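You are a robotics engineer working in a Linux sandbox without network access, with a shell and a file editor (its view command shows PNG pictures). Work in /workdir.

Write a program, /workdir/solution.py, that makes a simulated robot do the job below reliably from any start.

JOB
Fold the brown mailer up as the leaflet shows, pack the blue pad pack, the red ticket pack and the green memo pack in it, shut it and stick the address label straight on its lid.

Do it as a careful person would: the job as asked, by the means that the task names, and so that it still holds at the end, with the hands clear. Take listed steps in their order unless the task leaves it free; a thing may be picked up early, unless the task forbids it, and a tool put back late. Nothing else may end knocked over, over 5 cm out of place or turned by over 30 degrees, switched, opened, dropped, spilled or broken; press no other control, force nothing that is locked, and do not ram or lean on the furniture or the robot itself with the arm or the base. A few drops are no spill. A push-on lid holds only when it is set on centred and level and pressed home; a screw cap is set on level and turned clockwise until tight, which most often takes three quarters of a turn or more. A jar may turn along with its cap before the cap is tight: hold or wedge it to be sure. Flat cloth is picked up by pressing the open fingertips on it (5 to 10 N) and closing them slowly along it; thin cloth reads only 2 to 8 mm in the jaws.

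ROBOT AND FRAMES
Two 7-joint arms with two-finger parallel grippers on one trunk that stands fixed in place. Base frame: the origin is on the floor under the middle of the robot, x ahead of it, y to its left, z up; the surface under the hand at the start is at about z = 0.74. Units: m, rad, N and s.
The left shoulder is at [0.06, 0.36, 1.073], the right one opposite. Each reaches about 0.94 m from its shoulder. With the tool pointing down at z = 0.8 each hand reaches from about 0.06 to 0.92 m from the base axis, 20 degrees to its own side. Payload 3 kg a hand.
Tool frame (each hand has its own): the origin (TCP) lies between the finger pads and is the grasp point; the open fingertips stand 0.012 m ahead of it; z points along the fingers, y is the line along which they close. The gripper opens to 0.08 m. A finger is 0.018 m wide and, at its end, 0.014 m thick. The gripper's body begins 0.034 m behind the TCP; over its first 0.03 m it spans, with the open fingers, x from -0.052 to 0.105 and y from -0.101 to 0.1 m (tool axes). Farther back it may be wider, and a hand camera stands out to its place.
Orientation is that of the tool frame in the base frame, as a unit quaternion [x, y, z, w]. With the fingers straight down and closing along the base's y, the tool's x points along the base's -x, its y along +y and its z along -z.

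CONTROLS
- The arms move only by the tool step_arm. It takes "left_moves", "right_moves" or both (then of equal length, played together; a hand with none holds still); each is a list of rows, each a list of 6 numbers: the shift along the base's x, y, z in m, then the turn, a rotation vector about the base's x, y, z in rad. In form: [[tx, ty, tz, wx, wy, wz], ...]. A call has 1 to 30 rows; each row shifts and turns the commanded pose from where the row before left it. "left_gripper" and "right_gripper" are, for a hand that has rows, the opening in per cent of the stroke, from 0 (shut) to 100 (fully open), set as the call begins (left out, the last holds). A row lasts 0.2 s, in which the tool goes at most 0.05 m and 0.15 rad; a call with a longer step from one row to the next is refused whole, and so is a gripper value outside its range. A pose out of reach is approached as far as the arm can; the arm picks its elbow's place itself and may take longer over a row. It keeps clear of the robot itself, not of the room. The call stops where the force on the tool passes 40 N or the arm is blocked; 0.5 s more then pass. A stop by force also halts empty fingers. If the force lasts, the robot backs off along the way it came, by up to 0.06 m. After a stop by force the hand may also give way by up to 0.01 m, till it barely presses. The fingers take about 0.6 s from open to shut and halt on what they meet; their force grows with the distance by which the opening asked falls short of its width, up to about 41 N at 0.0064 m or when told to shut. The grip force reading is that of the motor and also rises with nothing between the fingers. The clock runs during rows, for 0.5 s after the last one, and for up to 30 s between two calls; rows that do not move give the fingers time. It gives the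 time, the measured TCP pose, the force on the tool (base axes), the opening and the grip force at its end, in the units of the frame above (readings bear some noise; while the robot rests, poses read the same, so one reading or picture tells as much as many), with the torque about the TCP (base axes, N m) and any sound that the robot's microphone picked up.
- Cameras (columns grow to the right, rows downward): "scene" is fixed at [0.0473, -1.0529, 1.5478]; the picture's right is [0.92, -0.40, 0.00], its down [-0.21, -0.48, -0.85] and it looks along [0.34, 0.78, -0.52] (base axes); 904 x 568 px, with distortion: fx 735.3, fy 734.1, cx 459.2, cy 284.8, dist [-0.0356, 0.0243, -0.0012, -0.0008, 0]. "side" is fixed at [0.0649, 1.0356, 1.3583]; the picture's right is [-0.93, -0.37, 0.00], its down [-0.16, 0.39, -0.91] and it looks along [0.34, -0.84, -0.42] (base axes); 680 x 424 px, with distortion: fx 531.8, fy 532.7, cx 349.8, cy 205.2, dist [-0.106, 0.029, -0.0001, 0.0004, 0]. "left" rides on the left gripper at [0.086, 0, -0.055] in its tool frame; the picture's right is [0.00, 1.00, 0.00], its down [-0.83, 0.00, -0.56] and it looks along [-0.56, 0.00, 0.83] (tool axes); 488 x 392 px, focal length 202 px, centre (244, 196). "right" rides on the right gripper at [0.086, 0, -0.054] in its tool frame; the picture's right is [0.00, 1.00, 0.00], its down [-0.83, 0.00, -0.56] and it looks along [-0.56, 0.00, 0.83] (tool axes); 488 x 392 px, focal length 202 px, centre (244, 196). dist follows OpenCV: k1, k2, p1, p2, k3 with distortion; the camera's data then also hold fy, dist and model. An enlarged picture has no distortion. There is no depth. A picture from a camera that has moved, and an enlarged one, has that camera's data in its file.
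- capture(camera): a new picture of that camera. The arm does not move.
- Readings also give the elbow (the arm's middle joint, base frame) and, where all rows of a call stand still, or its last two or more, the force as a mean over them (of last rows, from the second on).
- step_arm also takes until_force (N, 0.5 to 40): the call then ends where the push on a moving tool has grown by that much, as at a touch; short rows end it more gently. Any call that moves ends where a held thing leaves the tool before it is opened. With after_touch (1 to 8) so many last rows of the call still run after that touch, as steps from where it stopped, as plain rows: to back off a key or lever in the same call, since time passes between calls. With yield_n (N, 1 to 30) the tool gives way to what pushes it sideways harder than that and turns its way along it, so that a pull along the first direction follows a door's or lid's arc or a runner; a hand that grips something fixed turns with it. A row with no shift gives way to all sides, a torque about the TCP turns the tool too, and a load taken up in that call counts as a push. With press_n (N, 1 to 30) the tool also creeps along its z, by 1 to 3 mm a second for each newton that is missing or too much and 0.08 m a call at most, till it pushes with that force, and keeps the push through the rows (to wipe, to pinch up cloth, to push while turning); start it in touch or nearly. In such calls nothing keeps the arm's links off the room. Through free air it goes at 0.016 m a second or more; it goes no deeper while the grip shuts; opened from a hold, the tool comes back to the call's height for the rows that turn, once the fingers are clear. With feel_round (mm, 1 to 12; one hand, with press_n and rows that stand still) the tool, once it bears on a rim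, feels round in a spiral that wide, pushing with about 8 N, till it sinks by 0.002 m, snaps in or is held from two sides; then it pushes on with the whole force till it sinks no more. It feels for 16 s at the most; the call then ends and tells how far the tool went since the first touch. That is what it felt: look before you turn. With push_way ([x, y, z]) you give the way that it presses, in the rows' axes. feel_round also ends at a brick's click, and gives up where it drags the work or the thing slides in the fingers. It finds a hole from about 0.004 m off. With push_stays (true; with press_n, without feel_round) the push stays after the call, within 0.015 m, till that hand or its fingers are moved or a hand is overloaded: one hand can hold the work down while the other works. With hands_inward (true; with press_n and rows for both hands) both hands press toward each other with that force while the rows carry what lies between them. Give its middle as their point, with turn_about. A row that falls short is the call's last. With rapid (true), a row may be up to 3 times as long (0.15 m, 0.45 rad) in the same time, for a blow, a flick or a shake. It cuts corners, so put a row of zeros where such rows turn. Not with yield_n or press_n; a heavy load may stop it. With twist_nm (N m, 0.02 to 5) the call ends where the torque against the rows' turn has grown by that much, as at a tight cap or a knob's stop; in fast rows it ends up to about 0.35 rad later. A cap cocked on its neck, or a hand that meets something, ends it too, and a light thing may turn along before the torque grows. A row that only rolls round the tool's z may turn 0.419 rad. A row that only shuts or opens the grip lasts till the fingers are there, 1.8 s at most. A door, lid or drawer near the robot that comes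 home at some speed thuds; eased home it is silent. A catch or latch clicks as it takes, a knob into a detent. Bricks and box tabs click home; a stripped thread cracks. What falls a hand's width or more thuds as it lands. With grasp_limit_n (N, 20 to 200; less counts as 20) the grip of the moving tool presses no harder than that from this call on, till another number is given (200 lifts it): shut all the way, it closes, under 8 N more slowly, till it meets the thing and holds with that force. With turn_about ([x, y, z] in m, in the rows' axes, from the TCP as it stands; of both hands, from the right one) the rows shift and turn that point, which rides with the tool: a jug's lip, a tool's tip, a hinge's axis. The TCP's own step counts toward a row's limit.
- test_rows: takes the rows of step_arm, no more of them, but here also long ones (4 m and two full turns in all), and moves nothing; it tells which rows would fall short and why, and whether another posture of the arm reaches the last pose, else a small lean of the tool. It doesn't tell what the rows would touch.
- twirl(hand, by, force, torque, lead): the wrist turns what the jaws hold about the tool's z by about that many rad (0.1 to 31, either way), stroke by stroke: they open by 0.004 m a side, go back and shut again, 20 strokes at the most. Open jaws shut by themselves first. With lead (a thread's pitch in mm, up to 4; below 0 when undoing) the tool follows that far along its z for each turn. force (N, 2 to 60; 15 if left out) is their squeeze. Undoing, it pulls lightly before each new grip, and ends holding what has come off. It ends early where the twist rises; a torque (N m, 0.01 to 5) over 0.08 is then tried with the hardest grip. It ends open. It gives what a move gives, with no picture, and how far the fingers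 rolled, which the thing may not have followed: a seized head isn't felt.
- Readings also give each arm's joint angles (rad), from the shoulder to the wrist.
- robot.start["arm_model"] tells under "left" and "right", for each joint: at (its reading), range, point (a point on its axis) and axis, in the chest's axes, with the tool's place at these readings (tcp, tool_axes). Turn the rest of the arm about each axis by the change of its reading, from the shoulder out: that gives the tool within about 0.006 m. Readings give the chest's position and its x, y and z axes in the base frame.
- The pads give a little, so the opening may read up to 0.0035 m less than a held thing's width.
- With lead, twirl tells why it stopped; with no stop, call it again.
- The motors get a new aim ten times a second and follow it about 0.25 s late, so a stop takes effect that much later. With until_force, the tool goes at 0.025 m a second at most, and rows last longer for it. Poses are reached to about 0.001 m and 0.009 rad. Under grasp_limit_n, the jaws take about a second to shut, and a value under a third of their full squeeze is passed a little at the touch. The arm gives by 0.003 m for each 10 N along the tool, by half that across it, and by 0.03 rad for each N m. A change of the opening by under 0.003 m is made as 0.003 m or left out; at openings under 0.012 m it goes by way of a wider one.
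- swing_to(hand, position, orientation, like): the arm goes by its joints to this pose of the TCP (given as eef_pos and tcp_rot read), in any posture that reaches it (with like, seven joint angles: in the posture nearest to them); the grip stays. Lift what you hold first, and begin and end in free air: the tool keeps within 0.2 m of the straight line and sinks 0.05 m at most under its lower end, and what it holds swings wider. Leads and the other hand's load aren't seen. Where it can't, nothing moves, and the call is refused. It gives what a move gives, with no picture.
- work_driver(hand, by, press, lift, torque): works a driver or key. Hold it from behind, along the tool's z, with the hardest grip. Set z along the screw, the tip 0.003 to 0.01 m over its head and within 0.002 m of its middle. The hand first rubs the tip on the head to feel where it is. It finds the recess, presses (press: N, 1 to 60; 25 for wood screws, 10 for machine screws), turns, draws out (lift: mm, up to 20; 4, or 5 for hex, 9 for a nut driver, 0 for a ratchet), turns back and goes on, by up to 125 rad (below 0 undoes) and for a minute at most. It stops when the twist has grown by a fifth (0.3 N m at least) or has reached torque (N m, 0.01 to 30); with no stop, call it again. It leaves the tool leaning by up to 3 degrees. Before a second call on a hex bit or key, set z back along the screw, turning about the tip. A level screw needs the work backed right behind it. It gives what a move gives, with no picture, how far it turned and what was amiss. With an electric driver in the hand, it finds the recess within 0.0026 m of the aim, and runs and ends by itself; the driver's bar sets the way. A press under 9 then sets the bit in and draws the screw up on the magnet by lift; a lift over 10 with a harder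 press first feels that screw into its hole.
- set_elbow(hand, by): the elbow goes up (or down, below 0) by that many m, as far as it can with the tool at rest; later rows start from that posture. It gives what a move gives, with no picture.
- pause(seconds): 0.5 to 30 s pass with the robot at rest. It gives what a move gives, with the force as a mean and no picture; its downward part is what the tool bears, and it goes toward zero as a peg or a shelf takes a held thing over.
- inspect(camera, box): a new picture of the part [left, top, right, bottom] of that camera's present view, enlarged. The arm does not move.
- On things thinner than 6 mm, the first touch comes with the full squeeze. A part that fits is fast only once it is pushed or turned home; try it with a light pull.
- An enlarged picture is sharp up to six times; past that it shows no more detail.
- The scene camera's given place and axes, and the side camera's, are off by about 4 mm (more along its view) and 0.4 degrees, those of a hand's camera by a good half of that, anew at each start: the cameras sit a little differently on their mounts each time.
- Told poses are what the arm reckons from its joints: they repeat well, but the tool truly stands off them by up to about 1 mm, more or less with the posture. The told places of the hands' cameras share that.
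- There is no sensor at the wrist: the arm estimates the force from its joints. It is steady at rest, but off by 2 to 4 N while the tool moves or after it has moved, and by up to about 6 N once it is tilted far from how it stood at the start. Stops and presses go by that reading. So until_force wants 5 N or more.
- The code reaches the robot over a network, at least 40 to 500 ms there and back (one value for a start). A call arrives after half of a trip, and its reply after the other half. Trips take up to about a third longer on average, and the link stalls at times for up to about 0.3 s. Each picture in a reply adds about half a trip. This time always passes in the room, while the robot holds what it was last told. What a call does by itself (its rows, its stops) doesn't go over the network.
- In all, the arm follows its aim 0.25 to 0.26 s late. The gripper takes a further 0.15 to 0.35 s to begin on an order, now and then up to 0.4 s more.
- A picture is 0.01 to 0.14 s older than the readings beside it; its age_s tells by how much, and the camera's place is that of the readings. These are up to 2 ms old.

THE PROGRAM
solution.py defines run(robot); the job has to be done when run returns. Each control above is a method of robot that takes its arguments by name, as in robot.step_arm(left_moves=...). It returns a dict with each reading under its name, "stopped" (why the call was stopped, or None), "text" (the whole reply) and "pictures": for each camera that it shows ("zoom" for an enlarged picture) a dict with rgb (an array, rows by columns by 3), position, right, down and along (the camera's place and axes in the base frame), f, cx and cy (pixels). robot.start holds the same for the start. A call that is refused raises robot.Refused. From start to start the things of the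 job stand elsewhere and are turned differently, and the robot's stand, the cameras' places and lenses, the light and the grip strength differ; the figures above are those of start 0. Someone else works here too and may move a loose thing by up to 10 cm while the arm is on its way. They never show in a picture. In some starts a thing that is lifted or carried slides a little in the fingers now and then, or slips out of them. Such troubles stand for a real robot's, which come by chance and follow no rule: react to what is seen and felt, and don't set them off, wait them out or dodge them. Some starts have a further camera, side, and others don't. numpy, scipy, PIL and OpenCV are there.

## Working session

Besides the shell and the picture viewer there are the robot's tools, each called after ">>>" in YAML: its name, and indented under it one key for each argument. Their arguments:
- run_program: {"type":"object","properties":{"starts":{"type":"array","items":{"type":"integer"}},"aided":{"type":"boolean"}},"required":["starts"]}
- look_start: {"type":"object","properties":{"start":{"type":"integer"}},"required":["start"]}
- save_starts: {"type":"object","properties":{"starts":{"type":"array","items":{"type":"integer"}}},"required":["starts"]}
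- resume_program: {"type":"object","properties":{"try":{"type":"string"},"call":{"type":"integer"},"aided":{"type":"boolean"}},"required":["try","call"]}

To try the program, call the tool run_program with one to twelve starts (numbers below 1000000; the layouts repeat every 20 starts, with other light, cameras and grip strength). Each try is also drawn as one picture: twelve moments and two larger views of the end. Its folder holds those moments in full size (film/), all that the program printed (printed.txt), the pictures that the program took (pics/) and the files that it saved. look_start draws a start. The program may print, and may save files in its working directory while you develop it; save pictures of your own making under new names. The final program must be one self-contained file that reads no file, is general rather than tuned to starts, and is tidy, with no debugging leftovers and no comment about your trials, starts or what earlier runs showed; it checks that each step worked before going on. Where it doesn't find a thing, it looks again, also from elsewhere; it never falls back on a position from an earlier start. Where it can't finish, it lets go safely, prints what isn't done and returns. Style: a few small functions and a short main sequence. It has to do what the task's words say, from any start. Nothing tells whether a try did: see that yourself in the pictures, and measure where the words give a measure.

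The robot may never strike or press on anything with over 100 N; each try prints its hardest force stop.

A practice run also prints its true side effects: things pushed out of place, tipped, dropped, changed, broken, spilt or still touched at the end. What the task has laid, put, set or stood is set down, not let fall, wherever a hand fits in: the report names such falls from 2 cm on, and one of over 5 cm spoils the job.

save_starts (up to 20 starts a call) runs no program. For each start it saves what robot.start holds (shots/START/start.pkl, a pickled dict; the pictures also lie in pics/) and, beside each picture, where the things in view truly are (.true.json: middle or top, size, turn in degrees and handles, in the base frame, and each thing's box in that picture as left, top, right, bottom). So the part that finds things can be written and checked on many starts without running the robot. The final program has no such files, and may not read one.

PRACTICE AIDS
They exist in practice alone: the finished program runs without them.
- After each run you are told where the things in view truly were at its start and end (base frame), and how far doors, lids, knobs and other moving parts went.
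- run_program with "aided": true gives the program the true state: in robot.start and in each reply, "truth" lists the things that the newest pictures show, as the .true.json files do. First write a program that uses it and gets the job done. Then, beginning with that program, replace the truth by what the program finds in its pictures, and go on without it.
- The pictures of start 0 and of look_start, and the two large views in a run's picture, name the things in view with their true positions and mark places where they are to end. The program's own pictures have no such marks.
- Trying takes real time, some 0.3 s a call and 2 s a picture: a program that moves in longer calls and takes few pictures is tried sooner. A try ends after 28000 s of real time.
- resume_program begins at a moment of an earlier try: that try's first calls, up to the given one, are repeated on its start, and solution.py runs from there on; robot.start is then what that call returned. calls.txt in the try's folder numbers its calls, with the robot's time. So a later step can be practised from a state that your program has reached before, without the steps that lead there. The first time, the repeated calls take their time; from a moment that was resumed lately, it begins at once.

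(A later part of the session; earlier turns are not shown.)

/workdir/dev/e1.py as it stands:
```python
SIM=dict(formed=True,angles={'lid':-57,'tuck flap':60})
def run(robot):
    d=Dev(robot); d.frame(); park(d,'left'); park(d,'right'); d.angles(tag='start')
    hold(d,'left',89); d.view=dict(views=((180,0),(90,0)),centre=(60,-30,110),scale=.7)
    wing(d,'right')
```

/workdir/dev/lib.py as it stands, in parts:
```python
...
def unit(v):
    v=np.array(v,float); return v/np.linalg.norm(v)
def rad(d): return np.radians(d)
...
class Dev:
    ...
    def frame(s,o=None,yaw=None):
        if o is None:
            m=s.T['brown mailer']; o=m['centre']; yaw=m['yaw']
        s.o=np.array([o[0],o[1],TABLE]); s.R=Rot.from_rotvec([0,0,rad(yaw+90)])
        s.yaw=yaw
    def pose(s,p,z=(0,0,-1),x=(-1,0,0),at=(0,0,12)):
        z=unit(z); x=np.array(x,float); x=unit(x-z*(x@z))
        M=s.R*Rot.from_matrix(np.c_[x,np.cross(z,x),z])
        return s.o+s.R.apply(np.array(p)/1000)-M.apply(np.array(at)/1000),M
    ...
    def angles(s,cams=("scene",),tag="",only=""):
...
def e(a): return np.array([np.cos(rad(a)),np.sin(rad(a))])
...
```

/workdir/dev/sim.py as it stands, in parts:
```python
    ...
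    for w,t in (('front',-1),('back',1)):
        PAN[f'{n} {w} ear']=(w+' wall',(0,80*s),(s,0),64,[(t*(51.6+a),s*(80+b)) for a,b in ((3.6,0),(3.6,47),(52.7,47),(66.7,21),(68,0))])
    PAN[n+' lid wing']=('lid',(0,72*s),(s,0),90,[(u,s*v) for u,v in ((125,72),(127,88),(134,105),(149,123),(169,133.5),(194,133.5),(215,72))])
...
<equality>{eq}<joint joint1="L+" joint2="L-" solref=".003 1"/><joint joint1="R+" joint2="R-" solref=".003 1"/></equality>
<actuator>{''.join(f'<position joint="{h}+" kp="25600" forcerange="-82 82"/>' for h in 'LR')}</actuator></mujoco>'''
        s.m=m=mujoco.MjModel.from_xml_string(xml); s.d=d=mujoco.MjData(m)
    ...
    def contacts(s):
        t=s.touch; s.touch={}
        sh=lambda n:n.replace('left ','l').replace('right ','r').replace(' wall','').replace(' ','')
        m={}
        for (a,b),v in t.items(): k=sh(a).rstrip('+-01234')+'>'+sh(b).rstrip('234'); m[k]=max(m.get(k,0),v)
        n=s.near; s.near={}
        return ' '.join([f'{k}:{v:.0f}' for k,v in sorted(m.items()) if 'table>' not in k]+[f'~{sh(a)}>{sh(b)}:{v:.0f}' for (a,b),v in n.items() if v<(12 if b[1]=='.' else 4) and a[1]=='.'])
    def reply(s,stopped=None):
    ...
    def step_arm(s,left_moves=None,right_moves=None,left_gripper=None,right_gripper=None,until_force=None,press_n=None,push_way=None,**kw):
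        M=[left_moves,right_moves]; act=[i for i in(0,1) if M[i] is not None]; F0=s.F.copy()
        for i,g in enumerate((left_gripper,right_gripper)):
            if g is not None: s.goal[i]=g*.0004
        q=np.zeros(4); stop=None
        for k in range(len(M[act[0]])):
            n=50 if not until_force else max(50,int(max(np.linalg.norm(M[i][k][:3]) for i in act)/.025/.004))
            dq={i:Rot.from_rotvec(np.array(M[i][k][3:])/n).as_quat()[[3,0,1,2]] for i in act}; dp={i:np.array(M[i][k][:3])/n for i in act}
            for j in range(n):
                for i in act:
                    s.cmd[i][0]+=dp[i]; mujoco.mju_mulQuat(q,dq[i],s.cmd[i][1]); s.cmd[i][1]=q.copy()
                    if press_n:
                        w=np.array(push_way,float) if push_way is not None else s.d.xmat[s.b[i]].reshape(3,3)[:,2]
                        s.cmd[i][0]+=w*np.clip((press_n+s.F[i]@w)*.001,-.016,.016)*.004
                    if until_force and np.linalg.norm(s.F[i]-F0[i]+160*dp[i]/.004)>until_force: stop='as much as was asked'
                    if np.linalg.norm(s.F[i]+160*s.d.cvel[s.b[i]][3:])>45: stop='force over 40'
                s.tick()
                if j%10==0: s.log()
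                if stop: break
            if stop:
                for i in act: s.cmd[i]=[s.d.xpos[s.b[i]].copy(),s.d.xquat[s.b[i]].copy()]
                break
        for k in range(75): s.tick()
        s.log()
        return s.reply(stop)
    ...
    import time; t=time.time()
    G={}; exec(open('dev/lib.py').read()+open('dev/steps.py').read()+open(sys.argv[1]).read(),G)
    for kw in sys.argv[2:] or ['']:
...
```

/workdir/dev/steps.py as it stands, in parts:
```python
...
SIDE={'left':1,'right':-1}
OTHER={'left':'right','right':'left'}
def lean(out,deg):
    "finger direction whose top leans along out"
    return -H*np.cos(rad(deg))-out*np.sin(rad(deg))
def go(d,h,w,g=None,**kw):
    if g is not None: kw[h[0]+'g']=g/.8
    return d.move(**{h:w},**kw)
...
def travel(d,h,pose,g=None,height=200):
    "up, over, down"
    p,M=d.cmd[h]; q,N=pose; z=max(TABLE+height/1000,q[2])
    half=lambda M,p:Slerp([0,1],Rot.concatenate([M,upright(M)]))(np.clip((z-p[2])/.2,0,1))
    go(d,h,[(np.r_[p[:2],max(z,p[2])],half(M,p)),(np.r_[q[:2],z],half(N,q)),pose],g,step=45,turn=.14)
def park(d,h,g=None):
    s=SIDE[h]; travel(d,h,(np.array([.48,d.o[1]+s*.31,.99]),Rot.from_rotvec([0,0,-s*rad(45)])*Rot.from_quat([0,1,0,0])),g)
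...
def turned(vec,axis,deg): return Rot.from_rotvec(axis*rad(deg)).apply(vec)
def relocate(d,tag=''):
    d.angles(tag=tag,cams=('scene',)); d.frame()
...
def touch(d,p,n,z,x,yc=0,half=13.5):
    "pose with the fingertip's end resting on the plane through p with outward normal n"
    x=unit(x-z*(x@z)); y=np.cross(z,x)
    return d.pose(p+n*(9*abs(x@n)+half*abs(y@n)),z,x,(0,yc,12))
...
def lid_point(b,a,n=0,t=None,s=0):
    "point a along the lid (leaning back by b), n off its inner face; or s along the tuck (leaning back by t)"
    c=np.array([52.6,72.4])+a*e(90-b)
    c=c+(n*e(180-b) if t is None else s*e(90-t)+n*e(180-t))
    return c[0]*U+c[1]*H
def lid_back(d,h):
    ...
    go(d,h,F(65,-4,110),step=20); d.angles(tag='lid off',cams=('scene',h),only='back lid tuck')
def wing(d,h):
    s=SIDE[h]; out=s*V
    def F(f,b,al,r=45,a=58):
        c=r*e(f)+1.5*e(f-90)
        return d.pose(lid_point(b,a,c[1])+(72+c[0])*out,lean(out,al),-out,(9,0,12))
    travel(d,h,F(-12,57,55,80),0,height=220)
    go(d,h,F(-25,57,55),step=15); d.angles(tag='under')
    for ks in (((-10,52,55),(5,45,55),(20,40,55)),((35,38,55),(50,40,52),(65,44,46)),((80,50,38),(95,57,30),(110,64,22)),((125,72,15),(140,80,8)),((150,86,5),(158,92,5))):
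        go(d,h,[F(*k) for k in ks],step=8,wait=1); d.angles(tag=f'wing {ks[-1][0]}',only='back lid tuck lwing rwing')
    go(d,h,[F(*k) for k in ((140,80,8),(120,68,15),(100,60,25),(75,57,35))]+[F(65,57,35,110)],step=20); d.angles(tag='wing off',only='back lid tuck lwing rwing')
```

View /workdir/pics/sim.png

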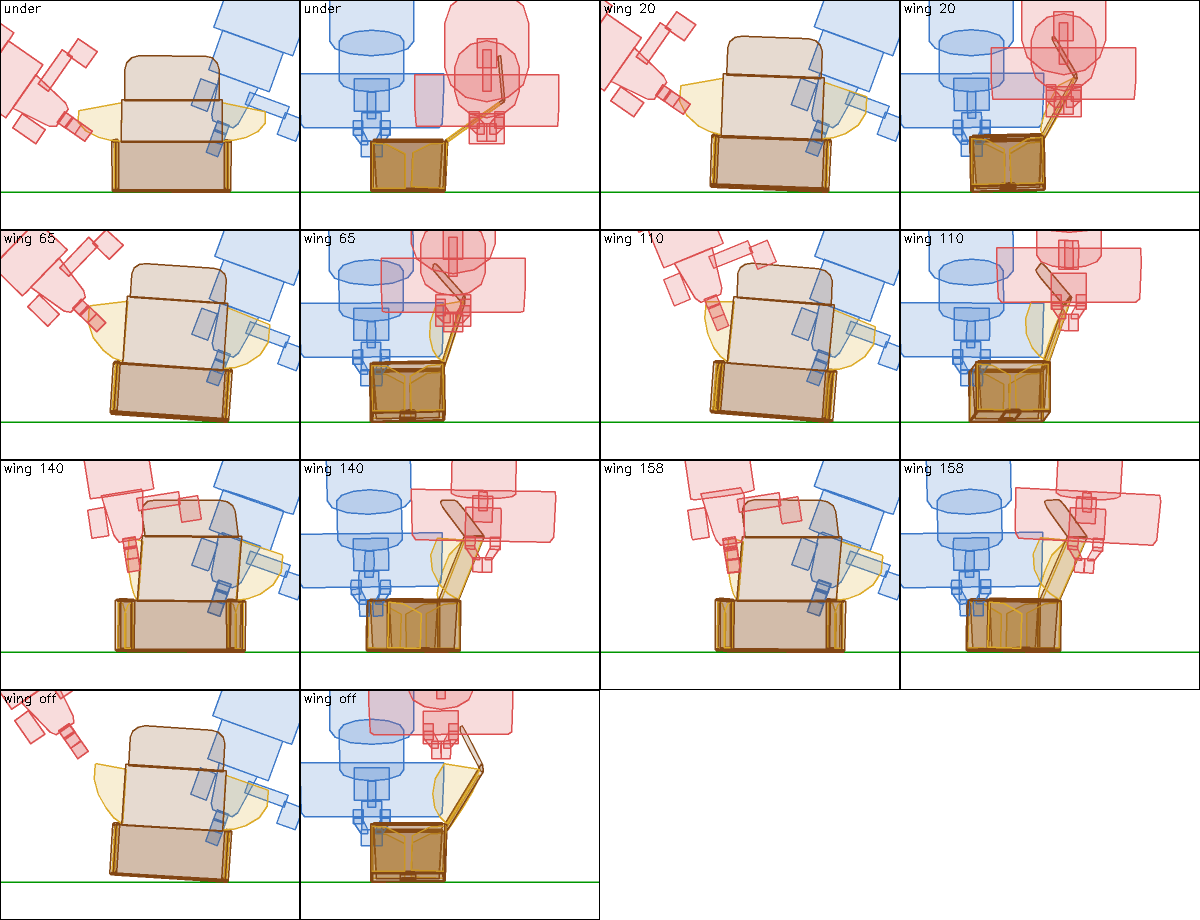

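```bash
cd /workdir && python - <<'E'
s=open('dev/steps.py').read()
s=s[:s.index('def wing(d,h)')]+'''def wing(d,h):
    s=SIDE[h]; out=s*V
    def F(f,b,al,r=40,a=WA):
        c=r*e(f)+1.5*e(f-90)
        return d.pose(lid_point(b,a,c[1])+(72+c[0])*out,lean(out,al),out,(-9,0,12))
    travel(d,h,F(-20,57,50,80),0,height=220)
    go(d,h,F(-36,57,50,50),step=15); d.angles(tag='under',only='lid lwing rwing')
    for ks in (((-15,55,50),(5,50,50),(20,45,50)),((35,42,50),(50,42,46),(65,45,40)),((80,50,34),(95,57,27),(110,62,20)),((125,68,14),(140,74,8)),((150,78,5),(158,82,5))):
        go(d,h,[F(*k) for k in ks],step=8,wait=1); d.angles(tag=f'wing {ks[-1][0]}',only='back lid tuck lwing rwing')
    go(d,h,[F(*k) for k in ((140,74,8),(120,66,15),(100,60,25),(75,57,35))]+[F(65,57,35,110)],step=20); d.angles(tag='wing off',only='back lid tuck lwing rwing')
WA=36
'''
open('dev/steps.py','w').write(s)
s=open('dev/sim.py').read()
s=s.replace("for k,v in sorted(m.items()) if 'table>' not in k]","for k,v in sorted(m.items()) if 'table>' not in k and not (v<5 and k[1]!='.' and ('walltop' in k or 'outer' in k or 'ear' in k or 'pack' in k.split('>')[0] or 'base' in k))]")
s=s.replace('forcerange="-82 82"','forcerange="-120 120"')
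open('dev/sim.py','w').write(s)
E
python dev/sim.py dev/e1.py 2>&1 | cut -c1-200 | tail -8
```

```text
 under @0,-0,2,-0d t0 lid=-56 | L.tip>front:21
 wing 20 @-0,-3,8,-0d t4 back=91 lid=-43 rwing=13 tuck=60 | L.tip>front:21 R.tip>rlidwing:3
 wing 65 @0,-3,9,1d t4 back=90 lid=-40 rwing=54 tuck=60 | L.tip>front:22 R.tip>rlidwing:3
 wing 110 @1,-2,7,1d t4 back=81 lid=-40 rwing=105 tuck=60 | L.tip>front:23 R.tip>rlidwing:6
 wing 140 @4,3,6,5d t3 back=79 lid=-44 rwing=128 tuck=62 | L.tip>front:28 R.body>tuckflap:6 R.tip>rlidwing:11 ~R.body>tuckflap:0
 wing 158 @6,7,4,8d t2 back=78 lid=-49 rwing=141 tuck=73 | L.tip>front:35 R.body>tuckflap:8 R.tip>rlidwing:12
 wing off @-0,-2,4,-0d t2 back=78 lid=-46 rwing=82 tuck=58 | L.tip>front:35 R.body>tuckflap:8 R.tip>rlidwing:6 ~R.body>tuckflap:0
took 4
```

```bash
cd /workdir && python - <<'E'
s=open('dev/steps.py').read()
s=s[:s.index('def wing(d,h)')]+'''def wing(d,h):
    s=SIDE[h]; out=s*V; A=dict(only='back lid tuck lwing rwing')
    def F(f,b,al,r=40,a=WA):
        c=r*e(f)+1.5*e(f-90)
        return d.pose(lid_point(b,a,c[1])+(72+c[0])*out,lean(out,al),out,(-9,0,12))
    def G(f,b,al,yaw=90,r=44,a=WA+6):
        c=r*e(f)+1.5*e(f-90); n=e(f-90); z=turned(lean(out,al),V,-WL*yaw/90); x=turned(unit(out-z*(z@out)),z,-s*yaw)
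        return touch(d,lid_point(b,a,c[1])+(72+c[0])*out,n[0]*out+n[1]*(lid_point(b,0,1)-lid_point(b,0,0)),z,x)
    travel(d,h,F(-20,B0,50,85),0,height=220)
    go(d,h,F(-38,B0,50,52),step=15); d.angles(tag='under',**A)
    for ks in (((-15,B0-2,50),(5,B0-7,50),(20,B0-12,50)),((35,B0-14,50),(50,B0-14,46),(65,B0-14,40),(80,B0-14,34))):
        go(d,h,[F(*k) for k in ks],step=8,wait=1); d.angles(tag=f'wing {ks[-1][0]}',**A)
    go(d,h,[G(70,B0-12,30,y) for y in (0,30,60,90)],step=12,wait=1); d.angles(tag='yawed',**A)
    for ks in (((85,B0-12,28),(100,B0-8,24),(115,B0-4,18)),((130,B0,12),(142,B0+4,8)),((152,B0+8,5),),((160,B0+12,5),)):
        go(d,h,[G(*k) for k in ks],step=8,wait=1); d.angles(tag=f'wing {ks[-1][0]}',**A)
    go(d,h,[G(*k) for k in ((140,B0+4,8),(120,B0,15),(100,B0,20),(75,B0,25))]+[G(65,B0,25,90,110)],step=20); d.angles(tag='wing off',**A)
WA=36;B0=65;WL=10
'''
open('dev/steps.py','w').write(s)
E
sed -i "s/'lid':-57/'lid':-65/" dev/e1.py; python dev/sim.py dev/e1.py 2>&1 | cut -c1-200 | tail -10
```

```text
 under @0,-0,2,-0d t0 back=85 lid=-64 tuck=60 | L.tip>front:23
 wing 20 @0,-3,7,0d t3 back=88 lid=-48 rwing=14 tuck=60 | L.tip>front:22 R.shank>rlidwing:1 R.tip>rlidwing:3
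 wing 80 @0,-3,8,1d t4 back=89 lid=-48 rwing=69 tuck=60 | L.tip>front:22 R.tip>rlidwing:4
 yawed @-0,-4,8,0d t4 back=76 lid=-48 rwing=35 tuck=60 | L.tip>front:22 R.tip>rlidwing:3
 wing 115 @-0,-4,8,-0d t4 back=76 lid=-48 rwing=35 tuck=60 | L.tip>front:20
 wing 142 @0,-4,7,-0d t4 back=76 lid=-48 rwing=35 tuck=60 | L.tip>front:20
 wing 152 @0,-4,7,-0d t4 back=76 lid=-48 rwing=35 tuck=60 | L.tip>front:20 ~L.body>R.body:10
 wing 160 @0,-4,7,-0d t4 back=76 lid=-48 rwing=35 tuck=60 | L.tip>front:19 ~R.body>rlidwing:0 ~L.body>R.body:7
 wing off @0,-4,7,-0d t4 back=76 lid=-48 rwing=31 tuck=60 | L.tip>front:20 ~R.body>rlidwing:0 ~L.body>R.body:7
took 5
```

View /workdir/pics/sim.png

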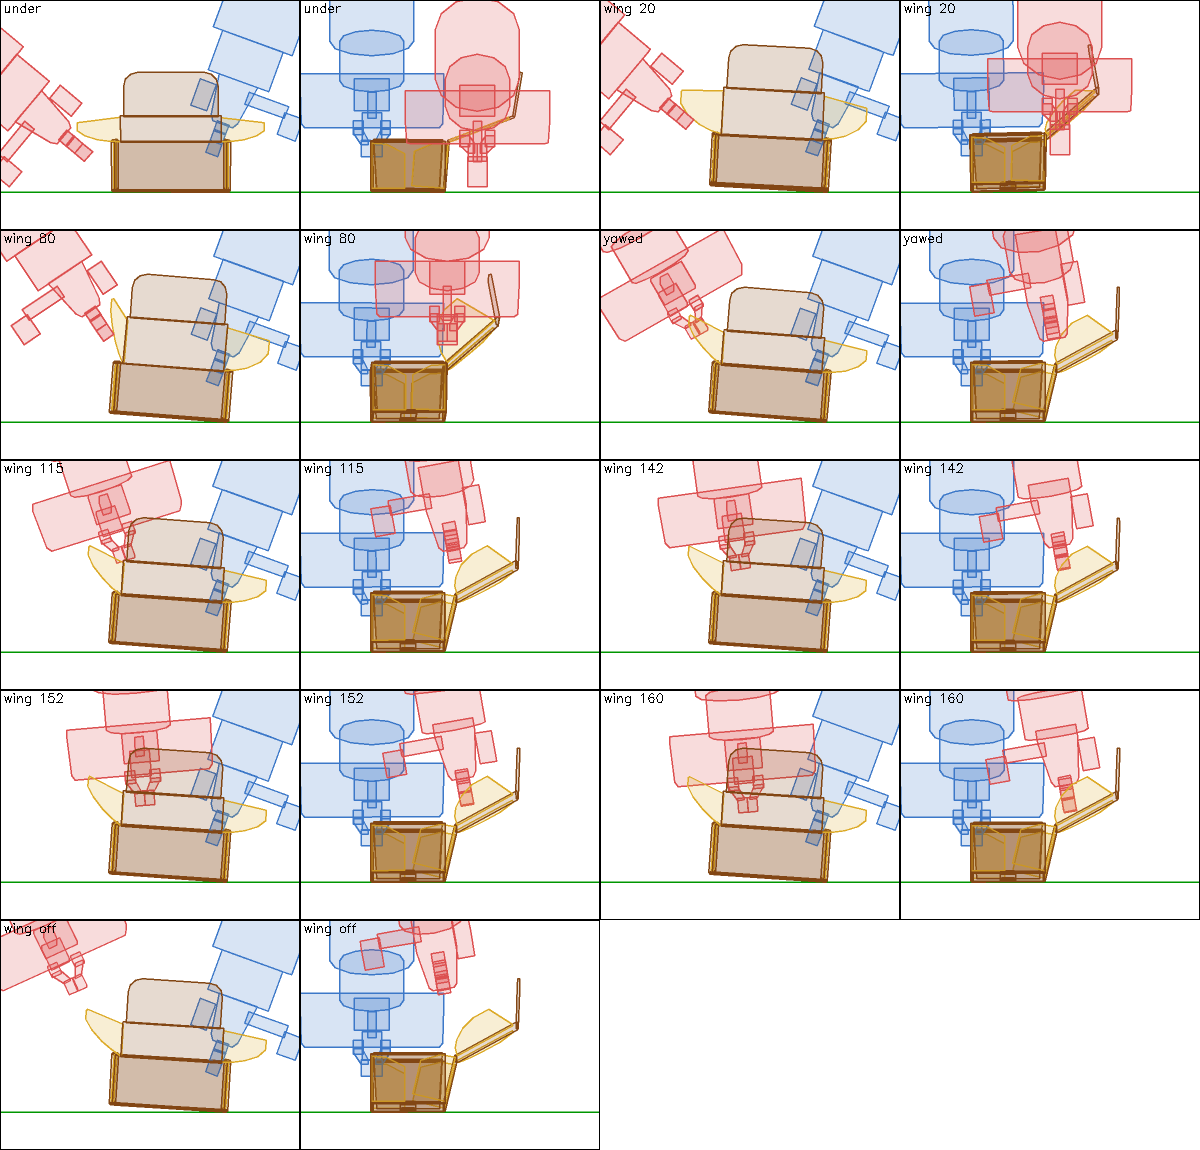

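```bash
cd /workdir && python - <<'E'
s=open('dev/steps.py').read()
s=s[:s.index('def wing(d,h)')]+'''def side_pose(d,h,back=0,u=-31,tilt=20):
    z=lean(-U,tilt); return d.pose(u*U+SIDE[h]*80*V+54*H-back*z,z,-U)
def hold_side(d,h):
    travel(d,h,side_pose(d,h,60),40,height=270)
    go(d,h,side_pose(d,h),step=15); go(d,h,d.cmd[h],0,wait=4)
def let_side(d,h):
    go(d,h,d.cmd[h],40,wait=4); go(d,h,side_pose(d,h,70),step=20)
def wing(d,h):
    s=SIDE[h]; out=s*V; A=dict(only='back lid tuck lwing rwing')
    def F(g,du=0,sl=0,tilt=0,r=48,z=126):
        along=out*np.cos(rad(g))-U*np.sin(rad(g)); back=U*np.cos(rad(g))+out*np.sin(rad(g))
        reach=1.5+9*abs(back[0])+6.75*abs(back[1]); x=turned(-U,V,-tilt)
        return d.pose(np.array([53+du,s*72,z])+along*r+back*reach,turned(lean(-U,tilt),x,s*sl),x,(0,-s*42.75,12))
    travel(d,h,F(0,0,25,r=95),72,height=270)
    go(d,h,[F(0,20,25,r=95),F(0,20,25)],step=15); d.angles(tag='behind',**A)
    for ks in (((0,0,25),(5,-10,25),(20,-16,25)),((35,-16,25),(50,-14,25),(65,-10,25)),((80,-5,22),(95,0,15,4),(110,4,8,8)),((125,10,4,10),(140,16,0,10)),((150,22,0,10),),((156,28,0,10),)):
        go(d,h,[F(*k) for k in ks],step=8,wait=1); d.angles(tag=f'wing {ks[-1][0]}',**A)
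    go(d,h,[F(*k) for k in ((140,14,0,10),(120,4,6,10),(100,0,15,5),(75,0,25))]+[F(70,0,25,r=100)],step=20); d.angles(tag='wing off',**A)
'''
open('dev/steps.py','w').write(s)
E
cat > dev/e1.py <<'E'
SIM=dict(formed=True,angles={'tuck flap':6})
def run(robot):
    d=Dev(robot); d.frame(); park(d,'left'); park(d,'right')
    for h in ('right','left'):
        o=OTHER[h]; hold_side(d,o); d.view=dict(views=((0,90),(90,0)),centre=(20,0,130),scale=.65) if h=='left' else {}
        wing(d,h); park(d,h); let_side(d,o); park(d,o); d.view={}; relocate(d)
E
python dev/sim.py dev/e1.py 2>&1 | cut -c1-200 
```

```text
== 
 behind @1,-0,2,0d t0 back=84 tuck=5 | L.tip>linner:63 L.tip>louter:63
 wing 20 @1,-1,3,-1d t1 back=91 lid=12 rwing=16 tuck=5 | L.tip>linner:65 L.tip>louter:64 R.shank>rlidwing:1 R.tip>rlidwing:3
 wing 65 @2,-0,4,-1d t3 back=91 lid=7 rwing=60 tuck=5 | L.tip>linner:66 L.tip>louter:67 R.tip>rlidwing:7 rlidwing>rwalltop:32
 wing 110 @9,6,16,5d t9 back=91 lid=8 rwing=72 tuck=58 | L.shank>front:1 L.tip>linner:63 L.tip>louter:81 R.body>tuckflap:30 R.tip>rlidwing:12 rlidwing>rwalltop:62 ~R.body>tuckflap:1
 wing 140 @7,0,6,0d t5 back=78 lid=-4 rwing=132 tuck=26 | L.shank>front:1 L.tip>linner:66 L.tip>louter:83 R.body>rlidwing:8 R.body>tuckflap:27 R.mount>rlidwing:10 R.tip>rlidwing:8 rlidwing>rwalltop:50
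 wing 150 @7,0,5,0d t4 back=76 lid=-5 rwing=141 tuck=26 | L.tip>linner:61 L.tip>louter:65 R.tip>rlidwing:3
 wing 156 @6,0,5,0d t4 back=76 lid=-10 rwing=147 tuck=26 | L.tip>linner:62 L.tip>louter:64 R.tip>rlidwing:2
 wing off @4,-0,4,0d t3 back=75 lid=-3 rwing=83 tuck=26 | L.tip>linner:67 L.tip>louter:67 R.tip>rlidwing:2
  @4,-0,2,0d t0 back=76 front=84 lbe=90 lfe=90 linner=96 louter=90 ltop=84 lid=-3 rbe=90 rfe=90 rinner=96 rwing=83 router=90 rtop=84 tuck=26 | L.tip>linner:64 L.tip>louter:64
 behind @5,-7,2,-4d t0 back=76 lwing=10 rwing=83 tuck=26 | L.tip>llidwing:24 R.tip>rinner:64 R.tip>router:71
 wing 20 @1,-0,2,0d t0 back=75 lwing=46 lid=5 rwing=83 tuck=26 | L.tip>llidwing:17 R.tip>rinner:60 R.tip>router:70
 wing 65 @1,0,2,0d t0 back=76 lwing=14 lid=3 rwing=83 tuck=26 | L.tip>llidwing:2 R.tip>rinner:61 R.tip>router:62
 wing 110 @1,0,2,0d t0 back=76 lwing=14 lid=3 rwing=83 tuck=26 | R.tip>rinner:64 R.tip>router:64
 wing 140 @1,0,2,0d t0 back=76 lwing=14 lid=3 rwing=83 tuck=26 | R.tip>rinner:62 R.tip>router:62
 wing 150 @1,0,2,0d t0 back=76 lwing=14 lid=3 rwing=83 tuck=26 | R.tip>rinner:63 R.tip>router:63
 wing 156 @1,0,2,0d t0 back=76 lwing=14 rwing=83 tuck=25 | L.box>tuckflap:0 R.tip>rinner:62 R.tip>router:62 ~L.box>tuckflap:0
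 wing off @1,0,2,0d t0 back=76 lwing=14 rwing=83 tuck=25 | R.tip>rinner:65 R.tip>router:65
  @1,0,2,0d t0 back=76 front=83 lbe=90 lfe=90 linner=96 lwing=14 louter=90 ltop=84 rbe=90 rfe=90 rinner=96 rwing=83 router=90 rtop=84 tuck=25 | R.tip>rinner:64 R.tip>router:64
took 8
```

```bash
cd /workdir
python - <<'E'
s=open('dev/steps.py').read()
s=s[:s.index('def wing(d,h)')]+'''def lean_lid(d,h):
    def F(b,a=148): return d.pose(lid_point(b,a,1.5)+SIDE[h]*30*V,-H,-U,(-9,0,12))
    travel(d,h,F(-14),0,height=260)
    go(d,h,[F(b) for b in (-4,8,20,32,44,54,60)],step=15,wait=2); d.angles(tag='lid pushed',only='back lid tuck')
    go(d,h,[F(b) for b in (48,36,24,14)]+[F(14,200)],step=20); d.angles(tag='lid leans',only='back lid tuck')
def wing(d,h):
    s=SIDE[h]; out=s*V; A=dict(only='back lid tuck lwing rwing')
    def F(g,b,sl=0,tilt=0,r=46,a=56):
        c=r*e(g)+(1.5+9*abs(e(g)[0])+6.75*abs(e(g)[1]))*e(g-90); x=turned(-U,V,tilt)
        return d.pose(lid_point(b,a,c[1])+(72+c[0])*out,turned(lean(U,tilt),x,s*sl),x,(0,-s*42.75,12))
    travel(d,h,F(-15,30,25,15,r=100),72,height=270)
    go(d,h,F(-25,32,25,15,r=50),step=15); d.angles(tag='behind',**A)
    for ks in (((-5,25,25,15),(5,18,25,12),(20,13,25,10)),((35,12,25,8),(50,14,25,6),(65,17,25,5)),((80,22,22,5),(95,26,15,4),(110,30,8,2)),((125,34,4),(140,38,0)),((150,42),),((158,48),)):
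        go(d,h,[F(*k) for k in ks],step=8,wait=1); d.angles(tag=f'wing {ks[-1][0]}',**A)
    go(d,h,[F(*k) for k in ((140,38),(120,33,6),(100,28,15),(75,28,25))]+[F(70,28,25,r=100)],step=20); d.angles(tag='wing off',**A)
'''
s=s.replace("u=-31,tilt=20","u=-31,tilt=12")
open('dev/steps.py','w').write(s)
s=open('dev/sim.py').read()
s=s.replace("(3.6,0),(3.6,47),(52.7,47),(66.7,21),(68,0)","(3.6,0),(3.6,47),(52.7,47),(67.4,21),(68,0)").replace('forcerange="-120 120"','forcerange="-82 82"')
open('dev/sim.py','w').write(s)
E
cat > dev/e1.py <<'E'
SIM=dict(formed=True,angles={'tuck flap':6})
def run(robot):
    d=Dev(robot); d.frame(); park(d,'left'); park(d,'right')
    for h in ('right','left'):
        o=OTHER[h]; hold_side(d,o)
        if h=='right': lean_lid(d,h)
        d.view=dict(views=((0,90),(90,0)),centre=(20,0,130),scale=.65) if h=='left' else {}
        wing(d,h); park(d,h); let_side(d,o); park(d,o); d.view={}; relocate(d)
E
python dev/sim.py dev/e1.py 2>&1 | sed 's/[LR].tip>[lr]\(inner\|outer\):[0-9]* *//g' | cut -c1-200 
```

```text
== 
 lid pushed @-0,0,2,0d t1 back=81 lid=-46 tuck=-4 | R.tip>tuckflap:2 lbackear>lwalltop:5 rbackear>rwalltop:5 ~L.link>R.body:4
 lid leans @0,-0,2,0d t0 back=81 lid=-22 tuck=-4 | R.tip>tuckflap:1 lbackear>lwalltop:6 rbackear>rwalltop:6
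 behind @0,-0,2,0d t0 back=81 lid=-22 tuck=-4 | 
 wing 20 @1,-0,2,-0d t1 back=89 rwing=6 tuck=-4 | R.shank>rlidwing:1 R.tip>rlidwing:2
 wing 65 @1,0,3,-0d t2 back=91 lid=14 rwing=10 tuck=-4 | R.tip>rlidwing:4
 wing 110 @2,-0,3,-0d t2 back=91 lid=13 rwing=3 tuck=-3 | R.tip>lid:2 R.tip>rlidwing:5 rlidwing>rwalltop:7
 wing 140 @2,-0,3,-0d t2 back=91 lid=5 rwing=3 | R.body>tuckflap:1 R.tip>lid:3 R.tip>rlidwing:1 ~R.body>tuckflap:0
 wing 150 @2,-0,3,-0d t2 back=91 lid=3 rwing=3 | R.body>tuckflap:0 ~R.body>tuckflap:0
 wing 158 @2,-0,3,-0d t2 back=91 rwing=3 | R.body>tuckflap:0 ~R.stalk>tuckflap:3 ~R.body>tuckflap:0
 wing off @3,-0,4,-0d t2 back=90 lid=-12 tuck=3 | R.body>tuckflap:2 R.tip>lid:4 R.tip>rlidwing:4 rlidwing>rwalltop:20 ~R.stalk>tuckflap:3 ~R.body>tuckflap:0
  @3,-0,2,0d t0 back=87 front=89 lbe=90 lfe=90 linner=96 louter=90 ltop=84 lid=-12 rbe=90 rfe=90 rinner=96 router=90 rtop=84 | 
 behind @0,0,2,0d t0 back=86 lid=-12 | 
 wing 20 @0,0,2,0d t1 back=91 lwing=4 lid=-6 | L.shank>llidwing:1 L.tip>llidwing:2 
 wing 65 @1,-0,3,0d t1 back=91 lwing=10 lid=14 | L.tip>llidwing:4 
 wing 110 @1,0,3,0d t1 back=91 lwing=3 lid=13 | L.tip>lid:1 L.tip>llidwing:6 llidwing>lwalltop:8
 wing 140 @1,0,3,0d t1 back=91 lwing=3 lid=5 | L.body>tuckflap:1 L.tip>lid:3 L.tip>llidwing:1 ~L.body>tuckflap:0
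 wing 150 @2,0,3,0d t1 back=91 lwing=3 | L.body>tuckflap:1 ~L.body>tuckflap:0
 wing 158 @1,0,3,0d t1 back=91 lwing=3 | L.body>tuckflap:1 ~L.stalk>tuckflap:3 ~L.body>tuckflap:0
 wing off @2,0,3,0d t2 back=90 lid=-11 tuck=3 | L.body>tuckflap:1 L.tip>lid:4 L.tip>llidwing:5 llidwing>lwalltop:16 ~L.stalk>tuckflap:3 ~L.body>tuckflap:0
  @2,0,2,0d t0 back=87 front=89 lbe=90 lfe=90 linner=96 louter=90 ltop=84 lid=-12 rbe=90 rfe=90 rinner=96 router=90 rtop=84 tuck=3 | 
took 10
```

```bash
cd /workdir && python - <<'E'
s=open('dev/steps.py').read()
s=s[:s.index('def lean_lid(d,h)')]+'''def wing(d,h):
    s=SIDE[h]; out=s*V; A=dict(only='back lid tuck lwing rwing')
    def F(g,b,sl=0,tilt=0,a=52,r=48):
        c=r*e(g)+(1.5+9*abs(e(g)[0])+6.75*abs(e(g)[1]))*e(g-90); x=turned(-U,V,tilt)
        return d.pose(lid_point(b,a,c[1])+(72+c[0])*out,turned(lean(U,tilt),x,s*sl),x,(0,-s*42.75,12))
    travel(d,h,F(-12,12,25,18,45,100),72,height=270)
    go(d,h,F(-20,15,25,18,40,52),step=15); d.angles(tag='behind',**A)
    for ks in (((0,0,25,16,40),(10,-5,25,14,40),(22,-5,25,12,40)),((35,-3,25,10,40),(50,0,25,6,42),(65,3,25,2,44)),((80,6,22,-3,46),(95,8,15,-6,48),(110,10,8,-8,50)),((125,13,4,-10),(140,17,0,-10)),((150,21,0,-10),),((160,28,0,-10),)):
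        go(d,h,[F(*k) for k in ks],step=8,wait=1); d.angles(tag=f'wing {ks[-1][0]}',**A)
    go(d,h,[F(*k) for k in ((140,17,0,-10),(120,10,6,-8),(100,8,15,-5),(75,8,25))]+[F(70,8,25,r=100)],step=20); d.angles(tag='wing off',**A)
'''
open('dev/steps.py','w').write(s)
E
sed -i '/lean_lid/d' dev/e1.py
cat > simf.sh <<'E'
python dev/sim.py "$@" 2>&1 | sed 's/[LR].tip>[lr]\(inner\|outer\):[0-9]* *//g; s/ \(lbe\|lfe\|rbe\|rfe\|linner\|rinner\|louter\|router\|ltop\|rtop\)=\(84\|90\|96\)//g' | cut -c1-200
E
sh simf.sh dev/e1.py
```

```text
== 
 behind @0,-0,2,0d t0 back=89 tuck=5 | 
 wing 22 @-1,-1,2,-1d t0 back=91 lid=7 rwing=11 tuck=5 | R.tip>rlidwing:2
 wing 65 @0,-1,4,-1d t1 back=91 lid=4 rwing=56 tuck=5 | R.tip>rlidwing:4
 wing 110 @3,1,4,0d t2 back=91 rwing=113 tuck=4 | R.body>tuckflap:22 R.shank>rlidwing:5 R.tip>rlidwing:6 rlidwing>rwalltop:43 ~R.body>tuckflap:1
 wing 140 @3,1,3,0d t2 back=81 rwing=136 tuck=4 | R.shank>rlidwing:1 R.tip>rlidwing:6
 wing 150 @2,1,3,0d t1 back=81 lid=-3 rwing=146 tuck=4 | R.tip>rlidwing:2
 wing 160 @2,1,2,1d t0 back=81 lid=-7 rwing=158 tuck=4 | R.tip>rlidwing:2
 wing off @0,-0,2,0d t0 back=81 rwing=93 tuck=4 | R.tip>rlidwing:2
  @0,-0,2,0d t0 back=81 front=89 rwing=93 tuck=4 | 
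 behind @0,0,2,0d t0 back=81 rwing=93 tuck=4 | 
 wing 22 @-2,0,2,1d t0 back=82 lwing=36 rwing=91 tuck=4 | L.tip>llidwing:5 R.box>rlidwing:4 ~R.box>rlidwing:0
 wing 65 @-0,-0,2,0d t0 back=82 lwing=66 rwing=90 tuck=4 | L.tip>llidwing:3 R.box>rlidwing:4 ~R.box>rlidwing:0
 wing 110 @1,-0,2,-0d t0 back=81 lwing=104 rwing=90 tuck=3 | L.tip>llidwing:3 ~R.box>rlidwing:0
 wing 140 @1,-1,2,-0d t0 back=81 lwing=131 lid=-5 rwing=90 tuck=3 | L.tip>llidwing:3 
 wing 150 @1,-1,2,-0d t0 back=81 lwing=140 lid=-8 rwing=90 tuck=3 | L.tip>llidwing:2 
 wing 160 @1,-0,2,-1d t1 back=81 lwing=152 lid=-12 rwing=90 tuck=3 | L.tip>llidwing:2 
 wing off @0,0,2,0d t0 back=81 lwing=88 rwing=90 tuck=3 | L.tip>llidwing:2 
  @0,0,2,0d t0 back=81 front=89 lwing=88 rwing=90 tuck=3 | 
took 8
```

```bash
cd /workdir && python - <<'E'
s=open('dev/steps.py').read()
s=s.replace("(35,-3,25,10,40),(50,0,25,6,42),(65,3,25,2,44)),((80,6,22,-3,46),(95,8,15,-6,48),(110,10,8,-8,50))","(35,-3,25,8,40),(50,0,25,0,42),(65,3,25,-6,44)),((80,6,25,-10,46),(95,9,22,-10,48),(110,12,12,-10,50))")
s=s.replace("((125,13,4,-10),(140,17,0,-10)),((150,21,0,-10),),((160,28,0,-10),)","((125,16,4,-10),(140,21,0,-10)),((150,26,0,-10),),((160,32,0,-10),)")
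s=s.replace("u=-31,tilt=12","u=-33,tilt=24").replace("80*V+54*H","80*V+58*H")
s+='''def pin_rim(d,h):
    out=SIDE[h]*V; z=lean(out,45); p=-8*U+80*out+78.8*H; F=lambda up:d.pose(p+up*H,z,out,(-9,0,12))
    travel(d,h,d.pose(p+12*H+30*out,z,out,(-9,0,12)),0)
    go(d,h,F(8),step=10); go(d,h,F(-6),until_force=6,step=2)
    go(d,h,d.cmd[h],wait=8,press_n=22,push_way=[0,0,-1],push_stays=True,tag='rim')
def lid_forward(d,h):
    v=SIDE[h]*35*V; A=dict(only='back lid tuck lwing rwing')
    def F(b,a=84): return d.pose(lid_point(b,a,-1.5)+v,lean(U,np.clip(b/3,0,25)),-U,(9,0,12))
    travel(d,h,F(86,140),0,height=230); d.angles(tag='behind',**A)
    for bs in ((80,68,56,44),(32,20,8,-4),(-16,-28,-40),(-52,-64,-76)):
        go(d,h,[F(b) for b in bs],step=15,wait=1); d.angles(tag=f'lid {-bs[-1]}',**A)
    go(d,h,[F(b) for b in (-60,-45,-30,-15)]+[F(-10,125)],step=15); d.angles(tag='lid off',**A)
def tuck_in(d,h):
    v=SIDE[h]*25*V; A=dict(only='back lid tuck lwing rwing')
    def F(a,t,s=46,tilt=0): return d.pose(lid_point(-a,99.9,-1.5,-a-t,s)+v,lean(U,tilt),-U,(-9,0,12))
    go(d,h,F(12,55),step=25); d.angles(tag='over',**A)
    for ks in (((24,58),(36,62),(42,68)),((45,80),(47,92)),((49,104),(50,115)),((55,116),(60,115))):
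        go(d,h,[F(*k) for k in ks],step=8,wait=1); d.angles(tag=f'tuck {ks[-1]}',**A)
    G=lambda u,z,t=0:d.pose(u*U+z*H+v,lean(U,t),-U,(-9,0,12))
    go(d,h,[G(-48,75.5,6),G(-56,75,10)],step=5,wait=1); d.angles(tag='out',**A)
    go(d,h,[G(-62,62,8),G(-68,48,4),G(-68,26)],step=8,wait=1); d.angles(tag='down',**A)
    go(d,h,[G(-70,95),G(-25,95)],step=20); d.angles(tag='free',**A)
    go(d,h,G(-25,70),step=3,until_force=12); d.angles(tag='pressed',**A)
    go(d,h,G(-25,120)); d.angles(tag='off',**A)
'''
open('dev/steps.py','w').write(s)
E
cat > dev/e2.py <<'E'
SIM=dict(formed=True,angles={'tuck flap':6,'lid wing':90,'back wall':85},packs=.06)
def run(robot):
    d=Dev(robot); d.frame(); park(d,'left'); park(d,'right')
    hold_side(d,'right'); lid_back(d,'left'); park(d,'left'); let_side(d,'right'); park(d,'right'); relocate(d)
    pin_rim(d,'left'); d.view=dict(views=((90,0),),centre=(20,0,120),scale=.8)
    lid_forward(d,'right'); tuck_in(d,'right')
E
sh simf.sh dev/e2.py | grep -v '^\['
```

```text
== 
      
      
 lid 40 @-2,-0,2,0d t0 back=81 lid=-26 tuck=40 | L.tip>tuckflap:42 
      
 lid 70 @-3,0,2,0d t1 back=86 lid=-64 tuck=76 | L.tip>tuckflap:26 
      
 lid 90 @-2,0,2,0d t1 back=87 lid=-86 tuck=98 | L.tip>tuckflap:24 
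      
 lid 104 @-2,0,2,0d t1 back=88 lid=-100 tuck=114 | L.tip>tuckflap:22 
 lid off @0,-0,2,-0d t0 back=81 lid=-55 tuck=64 | L.tip>tuckflap:24 linner>pack0:1
  @-0,0,2,0d t0 back=81 front=89 lwing=89 lid=-53 rwing=89 tuck=64 | linner>pack0:1
      
 behind @0,-0,2,0d t0 back=81 lwing=89 lid=-64 rwing=89 tuck=78 | L.tip>lwalltop:9 R.cam>tuckflap:3 linner>pack0:1 ~R.cam>tuckflap:1
 lid -44 @-0,-0,2,0d t0 back=82 lwing=89 lid=-26 rwing=89 tuck=61 | L.tip>lwalltop:9 R.cam>tuckflap:3 R.shank>lid:1 linner>pack0:0 ~R.cam>tuckflap:0
 lid 4 @-0,-0,2,0d t0 back=91 lwing=89 rwing=89 tuck=61 | L.tip>lwalltop:9 R.shank>lid:1 R.tip>lid:2 linner>pack0:1
 lid 40 @-0,-0,2,-0d t0 back=91 lwing=89 lid=38 rwing=89 tuck=61 | L.tip>lwalltop:9 R.tip>lid:3
 lid 76 @-0,-0,2,-0d t0 back=91 lwing=89 lid=74 rwing=89 tuck=61 | L.tip>lwalltop:8 R.tip>lid:2 linner>pack0:1
 lid off @-0,-1,2,-0d t0 back=91 lwing=89 lid=32 rwing=89 tuck=61 | L.tip>lwalltop:8 R.tip>lid:2 linner>pack0:1
 over @-0,-1,2,-0d t0 back=91 lwing=89 lid=32 rwing=89 tuck=61 | L.tip>lwalltop:8
 tuck (42, 68) @-0,-1,2,-0d t0 back=91 lwing=89 lid=42 rwing=89 tuck=67 | L.tip>lwalltop:8 R.tip>tuckflap:2 linner>pack0:0
 tuck (47, 92) @-0,-1,2,0d t0 back=86 lwing=89 lid=54 rwing=89 tuck=84 | L.tip>lwalltop:7 R.tip>tuckflap:2
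 tuck (50, 115) @0,-2,2,0d t0 back=81 lwing=89 lid=62 rwing=89 tuck=100 | R.tip>tuckflap:3
 tuck (60, 115) @0,-2,2,0d t0 back=81 lwing=89 lid=71 rwing=89 tuck=101 | R.tip>tuckflap:3
 out @0,-2,2,0d t0 back=81 lwing=89 lid=68 rwing=89 tuck=88 | R.tip>tuckflap:2 front>tuckflap:1
  STOPPED force over 40
 down @-0,-2,2,0d t0 back=82 lwing=89 lid=68 rwing=89 tuck=86 | R.box>lid:3 R.tip>front:22 R.tip>tuckflap:2 front>tuckflap:2 lfrontear>lwalltop:16 linner>pack0:1 rfrontear>rwalltop:16
 free @2,-3,2,1d t0 back=81 lwing=89 lid=24 rwing=89 tuck=112 | R.box>tuckflap:6 R.tip>front:0 R.tip>tuckflap:1 front>tuckflap:1 lbackear>lwalltop:5 lfrontear>lwalltop:15 rbackear>rwalltop:5 rfrontear
 pressed @3,-4,2,2d t0 back=81 lwing=89 lid=28 rwing=89 tuck=140 | R.box>tuckflap:8 lbackear>lwalltop:7 lfrontear>lwalltop:12 linner>pack0:1 rbackear>rwalltop:7 rfrontear>rwalltop:12 ~R.body>llidwing:
 off @3,-4,2,2d t0 back=81 lwing=89 lid=14 rwing=89 tuck=83 | R.box>tuckflap:2 lbackear>lwalltop:7 lfrontear>lwalltop:10 rbackear>rwalltop:7 rfrontear>rwalltop:10 ~R.body>llidwing:1 ~R.body>rlidwing:4
took 34
```

```bash
cd /workdir && python - <<'E'
s=open('dev/steps.py').read()
s=s.replace("z=lean(out,45); p=-8*U+80*out+78.8*H","z=lean(out,38); p=-8*U+80*out+77.7*H")
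s=s.replace("travel(d,h,F(86,140),0,height=230); d.angles(tag='behind',**A)","travel(d,h,F(70,225),0,height=230); go(d,h,F(88,140),step=20); d.angles(tag='behind',**A)")
s=s.replace("go(d,h,[G(-48,75.5,6),G(-56,75,10)],step=5,wait=1)","go(d,h,[G(-44,76,10),G(-52,76,18),G(-68,75,20)],step=5,wait=1)")
s=s.replace("go(d,h,[G(-62,62,8),G(-68,48,4),G(-68,26)],step=8,wait=1)","go(d,h,[G(-71,62,16),G(-73,48,12),G(-74,36,10)],step=8,wait=1)")
s=s.replace("go(d,h,[G(-70,95),G(-25,95)],step=20)","go(d,h,[G(-74,115),G(-25,115)],step=20)")
open('dev/steps.py','w').write(s)
s=open('dev/sim.py').read()
s=s.replace("s.cmd[i][0]+=w*np.clip((press_n+s.F[i]@w)*.001,-.016,.016)*.004","s.cmd[i][0]+=w*np.clip((press_n+s.F[i]@w)*.002,-.016,.016)*.004")
open('dev/sim.py','w').write(s)
E
sed -i 's/ linner>pack0:[0-9]*//' simf.sh; sed -i "s/| cut/| sed 's\/ [lr]inner>pack0:[0-9]*\/\/; s\/ [lr]wing=8[89]\/\/g' | grep -v '^ *\$' | cut/" simf.sh; cat simf.sh
sh simf.sh dev/e2.py | grep -v '^\[' | tail -16
```

```text
python dev/sim.py "$@" 2>&1 | sed 's/[LR].tip>[lr]\(inner\|outer\):[0-9]* *//g; s/ \(lbe\|lfe\|rbe\|rfe\|linner\|rinner\|louter\|router\|ltop\|rtop\)=\(84\|90\|96\)//g' | sed 's/ [lr]inner>pack0:[0-9]*//; s/ [lr]wing=8[89]//g' | grep -v '^ *$' | cut -c1-200
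 lid -44 @-0,-0,2,0d t0 back=85 lid=-28 tuck=64 | L.tip>lwalltop:10 R.cam>tuckflap:2 ~R.cam>tuckflap:0
 lid 4 @-0,-0,2,0d t0 back=91 tuck=64 | L.tip>lwalltop:10 R.shank>lid:1 R.tip>lid:2
 lid 40 @-0,-0,2,0d t0 back=91 lid=38 tuck=63 | L.tip>lwalltop:9 R.tip>lid:2
 lid 76 @-0,-0,2,0d t0 back=91 lid=74 tuck=63 | L.tip>lwalltop:9 R.tip>lid:3
 lid off @-0,-0,2,0d t0 back=91 lid=32 tuck=63 | L.tip>lwalltop:10 R.tip>lid:2
 over @-0,-0,2,0d t0 back=91 lid=32 tuck=63 | L.tip>lwalltop:9
 tuck (42, 68) @-0,-1,2,0d t0 back=91 lid=41 tuck=69 | L.tip>lwalltop:9 R.tip>tuckflap:2
 tuck (47, 92) @-0,-1,2,0d t0 back=86 lid=54 tuck=85 | L.tip>lwalltop:9 R.tip>tuckflap:3
 tuck (50, 115) @0,-1,2,0d t0 back=81 lid=61 tuck=101 | L.tip>lwalltop:9 R.tip>tuckflap:3
 tuck (60, 115) @0,-1,2,0d t0 back=81 lid=70 tuck=101 | L.tip>lwalltop:9 R.tip>tuckflap:2
 out @-1,-2,2,-1d t0 back=85 lid=66 tuck=92 | L.tip>lwalltop:12 R.box>lid:6 R.tip>tuckflap:2 front>tuckflap:7 lfrontear>lwalltop:5 rfrontear>rwalltop:5 ~R.body>lid:2 ~R.body>tuckflap:1 ~R.box>lid:0
 down @-1,-2,2,-1d t0 back=90 lid=81 tuck=95 | L.tip>lwalltop:12 R.box>lid:5 front>tuckflap:6 lfrontear>lwalltop:5 rfrontear>rwalltop:5 ~R.body>lid:4 ~R.body>tuckflap:3 ~R.box>lid:0
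 free @-1,-2,2,-1d t0 back=90 lid=81 tuck=95 | L.tip>lwalltop:15 R.box>lid:2 front>tuckflap:1 ~R.body>lid:4 ~R.body>tuckflap:3
 pressed @-1,-2,2,-1d t0 back=90 lid=81 tuck=95 | R.tip>lid:7 base>pack0:15 front>tuckflap:2 llidwing>pack0:17
 off @-1,-2,2,-1d t0 back=90 lid=81 tuck=95 | front>tuckflap:2
took 34
```

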